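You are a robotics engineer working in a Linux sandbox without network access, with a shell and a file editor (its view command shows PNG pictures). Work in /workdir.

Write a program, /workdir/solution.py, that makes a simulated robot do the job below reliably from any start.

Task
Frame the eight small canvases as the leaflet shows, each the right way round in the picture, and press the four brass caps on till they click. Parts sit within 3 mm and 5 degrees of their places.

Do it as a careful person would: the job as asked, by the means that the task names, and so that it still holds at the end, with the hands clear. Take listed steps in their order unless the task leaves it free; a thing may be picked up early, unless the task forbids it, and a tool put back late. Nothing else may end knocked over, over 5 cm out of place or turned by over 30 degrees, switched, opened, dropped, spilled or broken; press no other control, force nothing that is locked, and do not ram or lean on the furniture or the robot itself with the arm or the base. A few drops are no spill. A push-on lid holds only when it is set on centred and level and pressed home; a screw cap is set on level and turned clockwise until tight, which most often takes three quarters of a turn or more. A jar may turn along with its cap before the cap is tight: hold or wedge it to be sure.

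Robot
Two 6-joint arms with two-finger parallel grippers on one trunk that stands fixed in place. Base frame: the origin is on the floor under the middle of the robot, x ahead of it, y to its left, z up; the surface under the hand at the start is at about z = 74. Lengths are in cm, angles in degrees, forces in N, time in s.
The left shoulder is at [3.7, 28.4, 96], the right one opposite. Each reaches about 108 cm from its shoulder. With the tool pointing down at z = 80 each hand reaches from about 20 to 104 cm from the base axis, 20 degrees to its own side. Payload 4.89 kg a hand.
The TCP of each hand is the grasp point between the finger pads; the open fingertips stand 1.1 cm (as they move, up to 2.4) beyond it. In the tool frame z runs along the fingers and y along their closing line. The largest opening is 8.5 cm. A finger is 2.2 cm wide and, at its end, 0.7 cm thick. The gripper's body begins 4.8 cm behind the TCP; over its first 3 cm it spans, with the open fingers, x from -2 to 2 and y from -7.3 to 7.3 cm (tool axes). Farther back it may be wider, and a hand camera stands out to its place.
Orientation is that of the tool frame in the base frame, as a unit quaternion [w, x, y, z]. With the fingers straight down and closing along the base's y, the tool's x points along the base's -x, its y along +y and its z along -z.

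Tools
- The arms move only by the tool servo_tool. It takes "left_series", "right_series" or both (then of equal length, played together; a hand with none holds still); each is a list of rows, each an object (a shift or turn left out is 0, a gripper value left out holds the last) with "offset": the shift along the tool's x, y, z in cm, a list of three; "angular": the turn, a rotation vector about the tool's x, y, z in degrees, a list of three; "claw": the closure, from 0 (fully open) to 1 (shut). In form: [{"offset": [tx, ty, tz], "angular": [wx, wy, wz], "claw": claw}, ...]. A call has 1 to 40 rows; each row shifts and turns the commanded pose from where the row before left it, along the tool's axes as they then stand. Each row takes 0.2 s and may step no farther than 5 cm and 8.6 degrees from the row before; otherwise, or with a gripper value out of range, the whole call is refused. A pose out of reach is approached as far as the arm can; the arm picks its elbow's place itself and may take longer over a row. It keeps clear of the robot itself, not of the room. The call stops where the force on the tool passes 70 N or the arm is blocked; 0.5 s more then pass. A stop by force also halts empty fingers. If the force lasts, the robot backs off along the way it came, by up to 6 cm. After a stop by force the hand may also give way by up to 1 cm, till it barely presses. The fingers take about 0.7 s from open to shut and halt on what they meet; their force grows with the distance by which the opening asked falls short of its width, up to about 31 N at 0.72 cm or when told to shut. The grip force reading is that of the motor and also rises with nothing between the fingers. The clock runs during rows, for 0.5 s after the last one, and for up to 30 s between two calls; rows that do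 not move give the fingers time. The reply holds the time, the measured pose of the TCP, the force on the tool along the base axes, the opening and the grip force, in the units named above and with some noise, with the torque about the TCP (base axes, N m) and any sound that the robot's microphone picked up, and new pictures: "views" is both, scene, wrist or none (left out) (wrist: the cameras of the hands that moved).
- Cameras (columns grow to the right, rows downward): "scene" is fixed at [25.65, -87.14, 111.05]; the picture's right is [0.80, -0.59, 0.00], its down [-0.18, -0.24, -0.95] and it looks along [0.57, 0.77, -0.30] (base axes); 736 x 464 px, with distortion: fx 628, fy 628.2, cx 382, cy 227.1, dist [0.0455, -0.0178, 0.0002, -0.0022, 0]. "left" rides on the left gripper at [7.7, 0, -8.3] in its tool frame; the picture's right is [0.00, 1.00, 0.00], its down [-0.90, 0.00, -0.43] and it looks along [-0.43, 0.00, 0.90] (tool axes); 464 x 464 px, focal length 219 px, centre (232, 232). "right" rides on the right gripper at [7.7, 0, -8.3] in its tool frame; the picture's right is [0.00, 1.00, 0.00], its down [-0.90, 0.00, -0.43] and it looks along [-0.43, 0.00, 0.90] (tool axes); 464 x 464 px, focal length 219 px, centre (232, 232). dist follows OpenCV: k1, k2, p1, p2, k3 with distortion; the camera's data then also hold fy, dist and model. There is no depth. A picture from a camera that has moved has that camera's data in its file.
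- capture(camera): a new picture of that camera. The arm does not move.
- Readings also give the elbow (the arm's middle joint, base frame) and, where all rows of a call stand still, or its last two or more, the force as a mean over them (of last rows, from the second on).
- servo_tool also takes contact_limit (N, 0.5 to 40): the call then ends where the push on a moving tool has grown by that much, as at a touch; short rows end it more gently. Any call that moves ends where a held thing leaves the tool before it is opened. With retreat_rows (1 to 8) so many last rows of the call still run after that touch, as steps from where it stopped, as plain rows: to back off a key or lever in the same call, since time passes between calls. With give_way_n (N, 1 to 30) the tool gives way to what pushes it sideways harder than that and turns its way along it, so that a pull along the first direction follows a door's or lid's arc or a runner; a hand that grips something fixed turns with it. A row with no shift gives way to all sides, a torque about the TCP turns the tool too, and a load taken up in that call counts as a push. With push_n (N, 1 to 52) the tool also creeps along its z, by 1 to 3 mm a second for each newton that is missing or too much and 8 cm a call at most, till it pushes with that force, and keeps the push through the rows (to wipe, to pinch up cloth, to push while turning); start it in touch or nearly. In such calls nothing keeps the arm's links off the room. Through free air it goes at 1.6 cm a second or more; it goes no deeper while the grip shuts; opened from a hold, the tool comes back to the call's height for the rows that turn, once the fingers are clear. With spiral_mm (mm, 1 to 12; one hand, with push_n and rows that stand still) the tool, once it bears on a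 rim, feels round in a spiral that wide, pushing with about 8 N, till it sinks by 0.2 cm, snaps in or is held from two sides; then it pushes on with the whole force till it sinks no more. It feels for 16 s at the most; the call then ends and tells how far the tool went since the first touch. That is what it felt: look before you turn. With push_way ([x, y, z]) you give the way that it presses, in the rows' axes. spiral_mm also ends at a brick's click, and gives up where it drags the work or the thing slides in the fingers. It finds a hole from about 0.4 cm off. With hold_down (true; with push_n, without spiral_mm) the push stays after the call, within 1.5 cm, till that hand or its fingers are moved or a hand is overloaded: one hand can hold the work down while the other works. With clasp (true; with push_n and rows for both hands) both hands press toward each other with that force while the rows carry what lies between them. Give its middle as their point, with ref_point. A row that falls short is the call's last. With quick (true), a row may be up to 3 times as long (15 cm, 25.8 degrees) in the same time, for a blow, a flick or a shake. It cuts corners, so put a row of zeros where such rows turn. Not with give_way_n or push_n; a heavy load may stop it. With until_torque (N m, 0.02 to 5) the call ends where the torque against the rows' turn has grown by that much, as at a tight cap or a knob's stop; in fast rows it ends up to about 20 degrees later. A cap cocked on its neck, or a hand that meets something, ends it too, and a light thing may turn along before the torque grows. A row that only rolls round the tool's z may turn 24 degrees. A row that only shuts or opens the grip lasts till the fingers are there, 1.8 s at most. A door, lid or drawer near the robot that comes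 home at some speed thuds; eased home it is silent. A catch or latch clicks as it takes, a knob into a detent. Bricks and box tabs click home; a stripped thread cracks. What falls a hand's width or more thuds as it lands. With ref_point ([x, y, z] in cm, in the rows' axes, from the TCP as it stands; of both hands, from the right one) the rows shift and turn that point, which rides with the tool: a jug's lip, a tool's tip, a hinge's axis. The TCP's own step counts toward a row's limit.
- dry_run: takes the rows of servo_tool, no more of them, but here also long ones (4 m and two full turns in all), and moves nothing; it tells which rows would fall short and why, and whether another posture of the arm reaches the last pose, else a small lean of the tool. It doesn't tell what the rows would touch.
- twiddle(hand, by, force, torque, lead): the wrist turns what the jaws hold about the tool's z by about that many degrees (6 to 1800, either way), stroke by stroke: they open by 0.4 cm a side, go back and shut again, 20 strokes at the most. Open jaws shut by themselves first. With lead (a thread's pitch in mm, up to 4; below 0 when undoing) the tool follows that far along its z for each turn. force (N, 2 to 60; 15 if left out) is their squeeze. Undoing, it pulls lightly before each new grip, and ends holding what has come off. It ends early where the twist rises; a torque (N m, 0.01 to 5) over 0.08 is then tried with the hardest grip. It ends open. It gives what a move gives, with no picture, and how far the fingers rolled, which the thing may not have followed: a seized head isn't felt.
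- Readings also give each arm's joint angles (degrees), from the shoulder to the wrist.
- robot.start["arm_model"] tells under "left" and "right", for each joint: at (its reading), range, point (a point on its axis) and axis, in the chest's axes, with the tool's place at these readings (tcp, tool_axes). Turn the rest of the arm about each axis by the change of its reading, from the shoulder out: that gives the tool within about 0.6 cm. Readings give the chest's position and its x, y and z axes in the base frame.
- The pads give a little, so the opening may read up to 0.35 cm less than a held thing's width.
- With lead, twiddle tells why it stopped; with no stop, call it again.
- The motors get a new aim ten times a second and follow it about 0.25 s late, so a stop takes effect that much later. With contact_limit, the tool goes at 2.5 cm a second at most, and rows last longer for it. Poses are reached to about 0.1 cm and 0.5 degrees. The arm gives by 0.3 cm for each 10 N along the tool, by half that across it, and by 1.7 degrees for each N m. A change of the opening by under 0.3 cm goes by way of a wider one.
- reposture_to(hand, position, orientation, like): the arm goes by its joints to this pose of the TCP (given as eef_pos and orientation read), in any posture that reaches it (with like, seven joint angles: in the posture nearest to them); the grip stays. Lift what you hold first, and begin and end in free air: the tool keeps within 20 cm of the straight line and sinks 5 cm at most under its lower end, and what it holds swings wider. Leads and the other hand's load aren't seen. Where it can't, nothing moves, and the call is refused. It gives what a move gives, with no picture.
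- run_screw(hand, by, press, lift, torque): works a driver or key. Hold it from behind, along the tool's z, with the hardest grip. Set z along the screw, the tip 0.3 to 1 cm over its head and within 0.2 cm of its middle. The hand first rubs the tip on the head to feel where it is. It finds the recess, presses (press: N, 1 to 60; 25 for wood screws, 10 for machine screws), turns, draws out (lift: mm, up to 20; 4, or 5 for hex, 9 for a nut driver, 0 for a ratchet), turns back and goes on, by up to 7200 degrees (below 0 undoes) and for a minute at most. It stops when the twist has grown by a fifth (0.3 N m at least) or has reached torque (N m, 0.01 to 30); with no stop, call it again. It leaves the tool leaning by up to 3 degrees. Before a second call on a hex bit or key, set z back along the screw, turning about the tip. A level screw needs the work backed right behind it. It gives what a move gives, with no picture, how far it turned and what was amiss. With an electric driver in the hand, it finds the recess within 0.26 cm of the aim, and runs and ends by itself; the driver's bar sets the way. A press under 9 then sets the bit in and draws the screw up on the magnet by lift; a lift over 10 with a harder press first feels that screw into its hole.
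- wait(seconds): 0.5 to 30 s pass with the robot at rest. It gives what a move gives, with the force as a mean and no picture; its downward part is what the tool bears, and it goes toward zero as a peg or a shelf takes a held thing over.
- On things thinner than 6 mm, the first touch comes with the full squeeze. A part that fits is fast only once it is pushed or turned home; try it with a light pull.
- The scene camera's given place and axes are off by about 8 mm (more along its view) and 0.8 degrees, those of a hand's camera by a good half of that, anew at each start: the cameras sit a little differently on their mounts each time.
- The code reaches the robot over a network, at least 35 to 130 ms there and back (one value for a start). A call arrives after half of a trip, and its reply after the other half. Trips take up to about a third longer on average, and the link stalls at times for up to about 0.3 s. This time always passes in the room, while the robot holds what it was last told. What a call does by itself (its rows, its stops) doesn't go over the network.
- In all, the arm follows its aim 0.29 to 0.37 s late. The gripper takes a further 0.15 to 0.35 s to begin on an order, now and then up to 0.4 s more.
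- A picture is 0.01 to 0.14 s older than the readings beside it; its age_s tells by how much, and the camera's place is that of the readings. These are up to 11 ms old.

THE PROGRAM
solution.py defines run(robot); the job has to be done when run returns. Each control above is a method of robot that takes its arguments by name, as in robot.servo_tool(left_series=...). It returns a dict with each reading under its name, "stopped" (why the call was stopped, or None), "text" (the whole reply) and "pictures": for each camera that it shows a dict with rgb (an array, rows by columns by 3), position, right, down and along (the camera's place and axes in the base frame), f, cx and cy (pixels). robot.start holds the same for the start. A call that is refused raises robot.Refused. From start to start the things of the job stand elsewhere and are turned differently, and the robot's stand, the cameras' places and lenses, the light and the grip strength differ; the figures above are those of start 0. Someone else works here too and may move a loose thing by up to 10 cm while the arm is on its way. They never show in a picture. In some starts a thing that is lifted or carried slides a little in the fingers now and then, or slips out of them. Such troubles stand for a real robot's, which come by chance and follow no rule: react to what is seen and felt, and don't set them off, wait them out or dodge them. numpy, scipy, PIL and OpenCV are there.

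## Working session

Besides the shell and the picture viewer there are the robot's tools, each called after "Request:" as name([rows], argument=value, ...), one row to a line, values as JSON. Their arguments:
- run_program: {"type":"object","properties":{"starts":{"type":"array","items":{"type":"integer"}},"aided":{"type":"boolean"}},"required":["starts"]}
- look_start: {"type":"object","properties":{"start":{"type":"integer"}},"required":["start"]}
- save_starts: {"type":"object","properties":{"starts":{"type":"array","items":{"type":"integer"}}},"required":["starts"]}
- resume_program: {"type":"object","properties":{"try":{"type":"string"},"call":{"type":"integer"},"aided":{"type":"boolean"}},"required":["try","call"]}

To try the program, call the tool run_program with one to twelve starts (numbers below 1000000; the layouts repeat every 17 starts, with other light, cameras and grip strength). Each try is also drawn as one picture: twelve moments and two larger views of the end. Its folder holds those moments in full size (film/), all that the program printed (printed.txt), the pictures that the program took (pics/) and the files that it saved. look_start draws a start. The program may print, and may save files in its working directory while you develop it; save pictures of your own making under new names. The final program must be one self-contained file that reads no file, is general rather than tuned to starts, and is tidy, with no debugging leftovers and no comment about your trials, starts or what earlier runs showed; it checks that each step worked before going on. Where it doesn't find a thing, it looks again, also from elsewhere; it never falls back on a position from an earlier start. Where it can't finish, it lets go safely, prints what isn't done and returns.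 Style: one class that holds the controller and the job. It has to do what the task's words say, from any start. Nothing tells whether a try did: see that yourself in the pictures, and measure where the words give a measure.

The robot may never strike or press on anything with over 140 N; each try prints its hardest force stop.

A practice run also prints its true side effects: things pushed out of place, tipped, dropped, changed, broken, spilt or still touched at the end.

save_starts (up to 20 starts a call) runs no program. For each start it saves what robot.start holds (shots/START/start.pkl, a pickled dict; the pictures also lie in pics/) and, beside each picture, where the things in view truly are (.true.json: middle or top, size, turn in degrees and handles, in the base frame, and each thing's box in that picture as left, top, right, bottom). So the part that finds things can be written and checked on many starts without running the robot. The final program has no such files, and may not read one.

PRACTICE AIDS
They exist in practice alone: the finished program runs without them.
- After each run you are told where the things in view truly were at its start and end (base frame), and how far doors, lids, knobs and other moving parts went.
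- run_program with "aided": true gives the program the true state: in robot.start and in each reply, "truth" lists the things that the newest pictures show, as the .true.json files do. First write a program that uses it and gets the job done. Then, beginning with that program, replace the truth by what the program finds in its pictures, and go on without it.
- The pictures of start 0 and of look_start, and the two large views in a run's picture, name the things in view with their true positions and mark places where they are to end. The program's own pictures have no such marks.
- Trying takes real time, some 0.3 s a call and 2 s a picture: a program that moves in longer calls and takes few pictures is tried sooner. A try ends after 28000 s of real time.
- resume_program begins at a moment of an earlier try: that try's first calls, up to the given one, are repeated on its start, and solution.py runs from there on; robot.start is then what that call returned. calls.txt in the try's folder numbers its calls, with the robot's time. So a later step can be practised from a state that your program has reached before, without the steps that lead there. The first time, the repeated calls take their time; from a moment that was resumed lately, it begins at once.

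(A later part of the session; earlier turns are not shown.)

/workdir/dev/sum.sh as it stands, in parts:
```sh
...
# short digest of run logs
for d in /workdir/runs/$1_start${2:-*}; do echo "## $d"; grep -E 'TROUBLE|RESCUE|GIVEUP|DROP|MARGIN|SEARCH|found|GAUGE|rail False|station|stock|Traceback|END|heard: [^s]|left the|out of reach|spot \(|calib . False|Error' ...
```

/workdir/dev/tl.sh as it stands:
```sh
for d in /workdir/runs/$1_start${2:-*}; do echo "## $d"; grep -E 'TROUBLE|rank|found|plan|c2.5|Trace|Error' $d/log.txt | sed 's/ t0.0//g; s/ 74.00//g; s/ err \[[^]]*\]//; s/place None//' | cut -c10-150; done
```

Request:
run_program(starts=[3,7,10,12,15,1], aided=true)

```text
start 3: the program ran to its end; ended at 395 s after 136 calls; force stops 0; side effects: none; picture: runs/043_start3/film.png
truly, at the start (base frame, cm): backing board middle [83.0, 14.6, 76.2], turned -92.0 degrees; blue mini canvas middle [91.6, 60.9, 74.8], turned -75.0 degrees; yellow mini canvas middle [65.0, 41.3, 74.8], turned -155.0 degrees; orange mini canvas middle [91.6, 49.3, 74.8], turned -60.0 degrees; purple mini canvas middle [77.1, 37.4, 74.8], turned 88.0 degrees; teal mini canvas middle [95.3, 38.9, 74.8], turned 116.0 degrees; green mini canvas middle [71.5, 66.1, 74.8], turned -36.0 degrees; brown mini canvas middle [68.9, 54.1, 74.8], turned 85.0 degrees; red mini canvas middle [79.9, 44.5, 74.8], turned -85.0 degrees; long frame rail middle [86.6, -6.8, 75.2], turned 3.0 degrees; long frame rail middle [79.6, -14.3, 75.2], turned -1.0 degrees; short frame rail middle [76.5, -18.5, 75.2], turned 1.0 degrees; short frame rail middle [73.4, -25.9, 75.2], turned 3.0 degrees; corner cap middle [92.7, -19.2, 74.8], turned -88.0 degrees; corner cap middle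 [90.8, -24.0, 74.8], turned -109.0 degrees; corner cap middle [105.9, -19.3, 74.8], turned -104.0 degrees
truly, at the end (base frame, cm): backing board middle [91.2, 15.7, 76.2], turned -91.0 degrees; blue mini canvas middle [80.9, 48.3, 74.8], turned 0.0 degrees; yellow mini canvas middle [65.0, 41.3, 74.8], turned -155.0 degrees; orange mini canvas middle [91.6, 49.3, 74.8], turned -60.0 degrees; purple mini canvas middle [77.1, 37.4, 74.8], turned 88.0 degrees; teal mini canvas middle [95.3, 38.9, 74.8], turned 116.0 degrees; green mini canvas middle [71.5, 66.1, 74.8], turned -36.0 degrees; brown mini canvas middle [68.9, 54.1, 74.8], turned 85.0 degrees; red mini canvas middle [68.8, 5.8, 74.8], turned -30.0 degrees; long frame rail middle [86.6, -6.8, 75.2], turned 3.0 degrees; long frame rail middle [79.6, -14.3, 75.2], turned -1.0 degrees; short frame rail middle [76.5, -18.5, 75.2], turned 1.0 degrees; short frame rail middle [73.4, -25.9, 75.2], turned 3.0 degrees; corner cap middle [92.7, -19.2, 74.8], turned -88.0 degrees; corner cap middle [90.8, -24.0, 74.8], turned -109.0 degrees; corner cap middle [105.9, -19.3, 74.8], turned -104.0 degrees
red [180, 0]
blue [180, 0]

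start 7: the program ran to its end; ended at 365 s after 134 calls; force stops 0; side effects: none; picture: runs/043_start7/film.png
truly, at the start (base frame, cm): backing board middle [82.5, 12.1, 76.2], turned 174.0 degrees; blue mini canvas middle [83.7, 56.3, 74.8], turned 78.0 degrees; yellow mini canvas middle [66.7, 30.3, 74.8], turned 86.0 degrees; orange mini canvas middle [102.1, 41.9, 74.8], turned -116.0 degrees; purple mini canvas middle [81.2, 30.3, 74.8], turned 91.0 degrees; teal mini canvas middle [90.7, 31.5, 74.8], turned -89.0 degrees; green mini canvas middle [69.8, 49.9, 74.8], turned -96.0 degrees; brown mini canvas middle [69.7, 40.0, 74.8], turned 107.0 degrees; red mini canvas middle [81.2, 44.8, 74.8], turned 122.0 degrees; long frame rail middle [83.2, -12.1, 75.2], turned 1.0 degrees; long frame rail middle [80.0, -17.3, 75.2], turned 4.0 degrees; short frame rail middle [80.3, -23.6, 75.2], turned 2.0 degrees; short frame rail middle [79.1, -39.0, 75.2], turned -98.0 degrees; corner cap middle [99.3, -23.9, 74.8], turned -106.0 degrees; corner cap middle [93.1, -38.0, 74.8], turned 131.0 degrees; corner cap middle [94.6, -30.2, 74.8], turned -153.0 degrees
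truly, at the end (base frame, cm): backing board middle [82.5, 12.1, 76.2], turned 174.0 degrees; blue mini canvas middle [83.7, 56.3, 74.8], turned 78.0 degrees; yellow mini canvas middle [66.7, 30.3, 74.8], turned 86.0 degrees; orange mini canvas middle [102.1, 41.9, 74.8], turned -116.0 degrees; purple mini canvas middle [81.2, 30.3, 74.8], turned 91.0 degrees; teal mini canvas middle [90.7, 31.5, 74.8], turned -89.0 degrees; green mini canvas middle [69.8, 49.9, 74.8], turned -96.0 degrees; brown mini canvas middle [68.8, -42.4, 74.8], turned -180.0 degrees; red mini canvas middle [81.0, 39.3, 74.8], turned -180.0 degrees; long frame rail middle [83.2, -12.1, 75.2], turned 1.0 degrees; long frame rail middle [80.0, -17.3, 75.2], turned 4.0 degrees; short frame rail middle [80.3, -23.6, 75.2], turned 2.0 degrees; short frame rail middle [79.1, -39.0, 75.2], turned -98.0 degrees; corner cap middle [99.3, -23.9, 74.8], turned -106.0 degrees; corner cap middle [93.1, -38.0, 74.8], turned 131.0 degrees; corner cap middle [94.6, -30.2, 74.8], turned -153.0 degrees
brown [180, 0]
red [180, 0]

start 10: the program ran to its end; ended at 479 s after 164 calls; force stops 0; side effects: none; picture: runs/043_start10/film.png
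truly, at the start (base frame, cm): backing board middle [84.7, 8.7, 76.2], turned 100.0 degrees; blue mini canvas middle [87.0, 56.1, 74.8], turned -146.0 degrees; yellow mini canvas middle [65.6, 30.9, 74.8], turned 172.0 degrees; orange mini canvas middle [95.3, 41.5, 74.8], turned 5.0 degrees; purple mini canvas middle [82.1, 32.5, 74.8], turned 168.0 degrees; teal mini canvas middle [95.6, 31.6, 74.8], turned -106.0 degrees; green mini canvas middle [74.6, 58.1, 74.8], turned -18.0 degrees; brown mini canvas middle [72.0, 45.6, 74.8], turned -3.0 degrees; red mini canvas middle [85.5, 43.7, 74.8], turned -96.0 degrees; long frame rail middle [90.2, -12.5, 75.2], turned 1.0 degrees; long frame rail middle [78.9, -17.8, 75.2], turned -5.0 degrees; short frame rail middle [106.1, -33.9, 75.2], turned 82.0 degrees; short frame rail middle [80.4, -32.4, 75.2], turned 135.0 degrees; corner cap middle [96.9, -21.6, 74.8], turned -98.0 degrees; corner cap middle [96.2, -40.1, 74.8], turned 97.0 degrees; corner cap middle [100.8, -20.7, 74.8], turned -160.0 degrees
truly, at the end (base frame, cm): backing board middle [76.0, 6.7, 76.2], turned 93.0 degrees; blue mini canvas middle [87.0, 56.1, 74.8], turned -146.0 degrees; yellow mini canvas middle [65.6, 30.9, 74.8], turned 172.0 degrees; orange mini canvas middle [66.1, 57.4, 74.8], turned -180.0 degrees; purple mini canvas middle [82.1, 32.5, 74.8], turned 168.0 degrees; teal mini canvas middle [71.0, 16.1, 75.9], turned -87.0 degrees; green mini canvas middle [74.6, 58.1, 74.8], turned -18.0 degrees; brown mini canvas middle [72.0, 45.6, 74.8], turned -3.0 degrees; red mini canvas middle [85.5, 43.7, 74.8], turned -96.0 degrees; long frame rail middle [90.2, -12.5, 75.2], turned 1.0 degrees; long frame rail middle [78.9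, -17.8, 75.2], turned -5.0 degrees; short frame rail middle [106.1, -33.9, 75.2], turned 82.0 degrees; short frame rail middle [80.4, -32.4, 75.2], turned 135.0 degrees; corner cap middle [96.9, -21.6, 74.8], turned -98.0 degrees; corner cap middle [96.2, -40.1, 74.8], turned 97.0 degrees; corner cap middle [100.8, -20.7, 74.8], turned -160.0 degrees
FAKE teal: no grip reaches it
teal: it is nowhere to be seen
teal []
orange [180, 0]

start 12: the program ran to its end; ended at 292 s after 106 calls; force stops 0; side effects: none; picture: runs/043_start12/film.png
truly, at the start (base frame, cm): backing board middle [86.0, 3.3, 76.2], turned 95.0 degrees; blue mini canvas middle [77.2, 47.4, 74.8], turned -18.0 degrees; yellow mini canvas middle [68.9, 25.2, 74.8], turned 95.0 degrees; orange mini canvas middle [90.5, 43.0, 74.8], turned 82.0 degrees; purple mini canvas middle [79.4, 26.7, 74.8], turned -110.0 degrees; teal mini canvas middle [98.1, 25.8, 74.8], turned -77.0 degrees; green mini canvas middle [80.3, 61.4, 74.8], turned -25.0 degrees; brown mini canvas middle [67.2, 34.5, 74.8], turned 88.0 degrees; red mini canvas middle [78.4, 37.4, 74.8], turned -109.0 degrees; long frame rail middle [80.5, -16.8, 75.2], turned -3.0 degrees; long frame rail middle [78.6, -22.5, 75.2], turned -5.0 degrees; short frame rail middle [78.1, -29.4, 75.2], turned 3.0 degrees; short frame rail middle [73.8, -44.5, 75.2], turned 113.0 degrees; corner cap middle [98.1, -25.3, 74.8], turned 92.0 degrees; corner cap middle [103.2, -26.9, 74.8], turned -166.0 degrees; corner cap middle [97.8, -35.3, 74.8], turned 24.0 degrees
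truly, at the end (base frame, cm): backing board middle [86.0, 3.3, 76.2], turned 95.0 degrees; blue mini canvas middle [69.0, 48.3, 74.8], turned -180.0 degrees; yellow mini canvas middle [68.9, 25.2, 74.8], turned 95.0 degrees; orange mini canvas middle [90.5, 43.0, 74.8], turned 82.0 degrees; purple mini canvas middle [79.4, 26.7, 74.8], turned -110.0 degrees; teal mini canvas middle [98.1, 25.8, 74.8], turned -77.0 degrees; green mini canvas middle [87.1, 54.4, 74.8], turned 0.0 degrees; brown mini canvas middle [67.2, 34.5, 74.8], turned 88.0 degrees; red mini canvas middle [78.4, 37.4, 74.8], turned -109.0 degrees; long frame rail middle [80.5, -16.8, 75.2], turned -3.0 degrees; long frame rail middle [78.6, -22.5, 75.2], turned -5.0 degrees; short frame rail middle [78.1, -29.4, 75.2], turned 3.0 degrees; short frame rail middle [73.8, -44.5, 75.2], turned 113.0 degrees; corner cap middle [98.1, -25.3, 74.8], turned 92.0 degrees; corner cap middle [103.2, -26.9, 74.8], turned -166.0 degrees; corner cap middle [97.8, -35.3, 74.8], turned 24.0 degrees
green [180, 0]
blue [180, 0]

start 15: the program ran to its end; ended at 328 s after 108 calls; force stops 0; side effects: none; picture: runs/043_start15/film.png
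truly, at the start (base frame, cm): backing board middle [81.0, -5.0, 76.2], turned -90.0 degrees; blue mini canvas middle [83.8, 48.2, 74.8], turned 173.0 degrees; yellow mini canvas middle [71.7, 17.1, 74.8], turned 116.0 degrees; orange mini canvas middle [94.4, 30.1, 74.8], turned -154.0 degrees; purple mini canvas middle [85.8, 21.1, 74.8], turned 84.0 degrees; teal mini canvas middle [98.9, 7.5, 74.8], turned 37.0 degrees; green mini canvas middle [71.6, 42.3, 74.8], turned 131.0 degrees; brown mini canvas middle [70.9, 25.6, 74.8], turned 98.0 degrees; red mini canvas middle [81.8, 30.7, 74.8], turned -91.0 degrees; long frame rail middle [88.2, -24.8, 75.2], turned 3.0 degrees; long frame rail middle [79.5, -32.0, 75.2], turned 8.0 degrees; short frame rail middle [75.1, -38.7, 75.2], turned -5.0 degrees; short frame rail middle [75.7, -44.4, 75.2], turned 6.0 degrees; corner cap middle [96.5, -41.8, 74.8], turned 29.0 degrees; corner cap middle [90.0, -52.6, 74.8], turned 142.0 degrees; corner cap middle [102.7, -33.8, 74.8], turned 122.0 degrees
truly, at the end (base frame, cm): backing board middle [74.4, -5.2, 76.2], turned -89.0 degrees; blue mini canvas middle [70.2, 47.4, 75.9], turned 166.0 degrees; yellow mini canvas middle [71.7, 17.1, 74.8], turned 116.0 degrees; orange mini canvas middle [94.4, 30.1, 74.8], turned -154.0 degrees; purple mini canvas middle [85.8, 21.1, 74.8], turned 84.0 degrees; green mini canvas middle [71.6, 42.3, 74.8], turned 131.0 degrees; brown mini canvas middle [70.9, 25.6, 74.8], turned 98.0 degrees; red mini canvas middle [81.0, 30.2, 74.8], turned 180.0 degrees; long frame rail middle [88.2, -24.8, 75.2], turned 3.0 degrees; long frame rail middle [79.5, -32.0, 75.2], turned 8.0 degrees; short frame rail middle [75.1, -38.7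, 75.2], turned -5.0 degrees; short frame rail middle [75.7, -44.4, 75.2], turned 6.0 degrees; corner cap middle [96.5, -41.8, 74.8], turned 29.0 degrees; corner cap middle [90.0, -52.6, 74.8], turned 142.0 degrees; corner cap middle [102.7, -33.8, 74.8], turned 122.0 degrees; corner cap middle [109.6, -45.5, 74.8], turned 81.0 degrees
red [180, 0]
FAKE blue: it slipped out of the fingers
blue [0]

start 1: the program ran to its end; ended at 372 s after 132 calls; force stops 0; side effects: none; picture: runs/043_start1/film.png
truly, at the start (base frame, cm): backing board middle [84.2, -4.0, 76.2], turned -154.0 degrees; blue mini canvas middle [80.8, 34.4, 74.8], turned -95.0 degrees; yellow mini canvas middle [69.5, 17.5, 74.8], turned 87.0 degrees; orange mini canvas middle [92.7, 35.4, 74.8], turned -88.0 degrees; purple mini canvas middle [79.5, 18.5, 74.8], turned 78.0 degrees; teal mini canvas middle [94.3, 20.7, 74.8], turned -89.0 degrees; green mini canvas middle [78.6, 47.6, 74.8], turned -159.0 degrees; brown mini canvas middle [66.8, 27.1, 74.8], turned 49.0 degrees; red mini canvas middle [84.1, 26.9, 74.8], turned -97.0 degrees; long frame rail middle [86.4, -24.6, 75.2], turned -1.0 degrees; long frame rail middle [87.5, -29.7, 75.2], turned -3.0 degrees; short frame rail middle [76.7, -37.7, 75.2], turned 2.0 degrees; short frame rail middle [77.2, -51.5, 75.2], turned -47.0 degrees; corner cap middle [95.2, -35.1, 74.8], turned -80.0 degrees; corner cap middle [90.2, -44.4, 74.8], turned 52.0 degrees; corner cap middle [94.6, -39.5, 74.8], turned -7.0 degrees
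truly, at the end (base frame, cm): backing board middle [84.2, -4.0, 76.2], turned -154.0 degrees; blue mini canvas middle [90.1, 48.2, 74.8], turned 180.0 degrees; yellow mini canvas middle [69.5, 17.5, 74.8], turned 87.0 degrees; orange mini canvas middle [92.7, 35.4, 74.8], turned -88.0 degrees; purple mini canvas middle [79.5, 18.5, 74.8], turned 78.0 degrees; teal mini canvas middle [94.3, 20.7, 74.8], turned -89.0 degrees; green mini canvas middle [78.6, 47.6, 74.8], turned -159.0 degrees; brown mini canvas middle [66.8, 27.1, 74.8], turned 49.0 degrees; red mini canvas middle [69.0, 42.3, 74.8], turned 0.0 degrees; long frame rail middle [86.4, -24.6, 75.2], turned -1.0 degrees; long frame rail middle [87.5, -29.7, 75.2], turned -3.0 degrees; short frame rail middle [76.7, -37.7, 75.2], turned 2.0 degrees; short frame rail middle [77.2, -51.5, 75.2], turned -47.0 degrees; corner cap middle [95.2, -35.1, 74.8], turned -80.0 degrees; corner cap middle [90.2, -44.4, 74.8], turned 52.0 degrees; corner cap middle [94.6, -39.5, 74.8], turned -7.0 degrees
red [180, 0]
blue [180, 0]
```

```bash
cd /workdir; cp dev/bak/v041/solution.py solution.py; for s in 3 7 10 12 15 1; do echo "== $s"; grep "found\|TROUBLE\|STATE\|plan\|END" runs/043_start$s/log.txt | sed 's/74.00 //g; s/ t0.0//g; s/place None//' | cut -c1-130; done
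```

```text
== 3
 116 #44 plan red (79.97 44.43 y-85.35) left (90, 0, 0) place (9.60 -4.45 1.06 y0.00) spot None 0.2s
 144 #45 plan red (79.96 44.45 y-85.35) left (90, -6, 0)  spot (81.00 48.00 y0.00) 1.1s
 171 #58 plan red (81.00 48.00 y0.00) left tipping  spot (69.00 6.00 y150.00) 1.8s
 215 #74 found red roll 180 (68.95 5.66 y-29.81) TRUE [68.9, 5.7] z74.0 y150.0 t180
 215 #74 plan red (68.95 5.66 y-29.81) left tipping  spot (69.00 6.00 y150.00) 1.8s
 273 #90 found red roll 0 (68.78 5.73 y-29.92) TRUE [68.8, 5.8] z74.0 y-30.0 t0
 273 #90 STATE done red [180, 0]
 273 #90 plan blue (91.61 60.84 y-75.08) left (90, 6, 0) place (-9.60 4.45 1.06 y0.00) spot None 0.1s
 278 #91 plan blue (91.62 60.87 y-75.01) left (90, 6, 0)  spot (81.00 57.00 y0.00) 1.4s
 305 #104 plan blue (81.00 57.00 y0.00) left tipping  spot (81.00 48.00 y0.00) 1.4s
 344 #120 found blue roll 180 (81.02 48.33 y0.06) TRUE [81.0, 48.4] z74.0 y0.0 t180
 344 #120 plan blue (81.02 48.33 y0.06) left tipping  spot (81.00 48.00 y0.00) 1.0s
 395 #136 found blue roll 0 (80.95 48.28 y0.41) TRUE [80.9, 48.3] z74.0 y0.0 t0
 395 #136 STATE done blue [180, 0]
 395 #136 END real 442s cpu 71s
== 7
  67 #27 plan brown (69.74 39.96 y106.68) left (270, 0, 0) place (3.20 -4.45 1.06 y0.00) spot None 0.1s
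  92 #28 plan brown (69.73 40.02 y106.60) left (270, 0, 0)  spot (69.00 39.00 y180.00) 0.8s
 116 #41 plan brown (69.00 39.00 y180.00) left (270, -24, 0)  spot (69.00 -33.00 y180.00) 13.5s
 156 #54 plan brown (69.00 -33.00 y180.00) right tipping  spot (69.00 -42.00 y180.00) 0.9s
 196 #71 found brown roll 180 (69.07 -42.38 y179.68) TRUE [69.1, -42.4] z74.0 y180.0 t180
 196 #71 plan brown (69.07 -42.38 y179.68) right tipping  spot (69.00 -42.00 y180.00) 0.8s
 247 #87 found brown roll 0 (68.87 -42.37 y-179.90) TRUE [68.8, -42.4] z74.0 y-180.0 t0
 247 #87 STATE done brown [180, 0]
 247 #87 plan red (81.23 44.72 y121.49) left (270, 12, 0) place (9.60 -4.45 1.06 y0.00) spot None 0.2s
 254 #89 plan red (81.24 44.79 y121.54) left (270, 0, 0)  spot (81.00 45.00 y0.00) 0.7s
 280 #102 plan red (81.00 45.00 y0.00) left tipping  spot (81.00 39.00 y0.00) 1.4s
 312 #118 found red roll 180 (81.04 39.30 y-179.48) TRUE [81.0, 39.3] z74.0 y1.0 t180
 312 #118 plan red (81.04 39.30 y-179.48) left tipping  spot (81.00 39.00 y0.00) 1.1s
 365 #134 found red roll 0 (81.03 39.24 y-179.91) TRUE [81.0, 39.3] z74.0 y-180.0 t0
 365 #134 STATE done red [180, 0]
 365 #134 END real 434s cpu 80s
== 10
  70 #27 plan teal (95.66 31.61 y-105.86) left (90, 6, 0) place (-9.60 -4.45 1.06 y0.00) spot None 0.3s
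 102 #28 plan teal (95.62 31.62 y-106.00) left (90, 6, 0)  spot (69.00 -6.00 y-150.00) 1.6s
 128 #41 plan teal (69.00 -6.00 y-150.00) right tipping  spot (78.00 -45.00 y180.00) 0.9s
 149 #47 found teal roll 0 (65.82 2.51 y-147.06) TRUE [65.8, 2.5] z74.0 y-147.0 t0
 149 #47 plan teal (65.82 2.51 y-147.06) left (90, 0, 0) place (-9.60 -4.45 1.06 y0.00) spot None 0.3s
 201 #70 TROUBLE RuntimeError('no grip reaches it')
 336 #118 TROUBLE RuntimeError('it is nowhere to be seen')
 336 #118 STATE done teal []
 336 #118 plan orange (95.34 41.48 y4.82) left (90, 0, 0) place (3.20 4.45 1.06 y0.00) spot None 0.2s
 348 #119 plan orange (95.30 41.49 y4.75) left (90, 0, 0)  spot (90.00 33.00 y180.00) 0.8s
 376 #132 plan orange (90.00 33.00 y180.00) left tipping  spot (66.00 57.00 y0.00) 1.1s
 422 #148 found orange roll 180 (66.07 57.27 y179.78) TRUE [66.1, 57.3] z74.0 y0.0 t180
 422 #148 plan orange (66.07 57.27 y179.78) left tipping  spot (66.00 57.00 y0.00) 1.2s
 479 #164 found orange roll 0 (66.09 57.37 y-179.73) TRUE [66.1, 57.4] z74.0 y-180.0 t0
 479 #164 STATE done orange [180, 0]
 479 #164 END real 568s cpu 108s
== 12
  68 #27 plan green (80.30 61.40 y-25.40) left (90, 0, 0) place (-3.20 -4.45 1.06 y0.00) spot None 0.2s
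  92 #28 plan green (80.26 61.42 y-25.46) left (90, 0, 0)  spot (87.00 57.00 y0.00) 1.0s
 115 #41 plan green (87.00 57.00 y0.00) left tipping  spot (87.00 54.00 y0.00) 1.3s
 154 #57 found green roll 180 (86.97 54.41 y-0.13) TRUE [87.0, 54.4] z74.0 y0.0 t180
 154 #57 plan green (86.97 54.41 y-0.13) left tipping  spot (87.00 54.00 y0.00) 1.6s
 203 #73 found green roll 0 (87.11 54.31 y-0.45) TRUE [87.1, 54.4] z74.0 y0.0 t0
 203 #73 STATE done green [180, 0]
 203 #73 plan blue (77.25 47.43 y-17.67) left (90, 0, 0) place (-9.60 4.45 1.06 y0.00) spot None 0.1s
 208 #74 plan blue (77.23 47.45 y-17.83) left tipping  spot (69.00 48.00 y0.00) 0.8s
 245 #90 found blue roll 180 (68.97 48.20 y179.79) TRUE [69.0, 48.2] z74.0 y0.0 t180
 245 #90 plan blue (68.97 48.20 y179.79) left tipping  spot (69.00 48.00 y0.00) 0.8s
 292 #106 found blue roll 0 (68.93 48.30 y-179.84) TRUE [69.0, 48.3] z74.0 y-180.0 t0
 292 #106 STATE done blue [180, 0]
 292 #106 END real 356s cpu 60s
== 15
 118 #46 plan red (81.80 30.69 y-90.64) left (90, 0, 0) place (9.60 -4.45 1.06 y0.00) spot None 0.2s
 143 #47 plan red (81.82 30.69 y-90.61) left (90, 0, 0)  spot (84.00 36.00 y180.00) 0.8s
 168 #60 plan red (84.00 36.00 y180.00) left tipping  spot (81.00 30.00 y0.00) 1.3s
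 220 #79 found board roll 0 (74.35 -5.22 y-89.10) TRUE [74.4, -5.2] z74.0 y-89.0 t0
 220 #79 found red roll 180 (81.09 30.23 y-179.93) TRUE [81.1, 30.2] z74.0 y0.0 t180
 220 #79 plan red (81.09 30.23 y-179.93) left tipping  spot (81.00 30.00 y0.00) 1.1s
 291 #95 found red roll 0 (81.05 30.23 y179.73) TRUE [81.0, 30.2] z74.0 y180.0 t0
 291 #95 STATE done red [180, 0]
 291 #95 plan blue (83.84 48.15 y173.42) left (90, 0, 0) place (-9.60 4.45 1.06 y0.00) spot None 0.2s
 297 #96 plan blue (83.81 48.17 y173.35) left tipping  spot (84.00 45.00 y0.00) 0.7s
 317 #103 TROUBLE RuntimeError('it slipped out of the fingers')
 328 #108 found blue roll 0 (70.38 47.20 75.13 y165.08 t14.9) TRUE [70.2, 47.4] z74.0 y166.0 t15
 328 #108 STATE done blue [0]
 328 #108 END real 396s cpu 65s
== 1
  71 #27 plan red (84.10 26.91 y-97.52) left (90, -6, 0) place (9.60 -4.45 1.06 y0.00) spot None 0.2s
  98 #28 plan red (84.10 26.92 y-97.29) left (90, -12, 0)  spot (69.00 39.00 y180.00) 1.2s
 124 #41 plan red (69.00 39.00 y180.00) left tipping  spot (69.00 42.00 y0.00) 0.5s
 166 #57 found red roll 180 (68.88 42.31 y0.25) TRUE [68.9, 42.3] z74.0 y0.0 t180
 166 #57 plan red (68.88 42.31 y0.25) left tipping  spot (69.00 42.00 y0.00) 0.5s
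 218 #73 found red roll 0 (69.00 42.27 y-0.20) TRUE [69.0, 42.3] z74.0 y0.0 t0
 218 #73 STATE done red [180, 0]
 218 #73 plan blue (80.82 34.37 y-95.44) left (90, 0, 0)  spot (81.00 33.00 y180.00) 1.9s
 224 #74 plan blue (80.84 34.41 y-95.46) left (90, 0, 0)  spot (81.00 33.00 y180.00) 1.9s
 250 #87 plan blue (81.00 33.00 y180.00) left tipping  spot (90.00 48.00 y0.00) 1.0s
 294 #103 found blue roll 180 (89.87 48.01 y-179.97) TRUE [89.9, 48.0] z74.0 y0.0 t180
 294 #103 plan blue (89.87 48.01 y-179.97) left (270, 0, 0)  spot (90.00 48.00 y0.00) 0.7s
 338 #116 plan blue (90.00 48.00 y0.00) left tipping  spot (90.00 48.00 y0.00) 1.4s
 372 #132 found blue roll 0 (90.07 48.17 y179.62) TRUE [90.1, 48.2] z74.0 y180.0 t0
 372 #132 STATE done blue [180, 0]
 372 #132 END real 465s cpu 75s
```

```bash
cd /workdir; mkdir -p dev/bak/v044; cp dev/src.py solution.py; cp dev/src.py dev/bak/v044/solution.py; cp dev/[a-e]_*.py dev/bak/v044/; python -m pyflakes solution.py 2>&1 | head; python -c "import ast;ast.parse(open('solution.py').read())"; grep -n "open(\|pickle\|truth\|print(" solution.py
```

```text
python3.13: No module named pyflakes
1838:            print(f'{name}: {trouble}')
1883:        print('Not fitted: ' + ', '.join(missing) if missing else 'The picture is framed and all four caps clicked.')
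```

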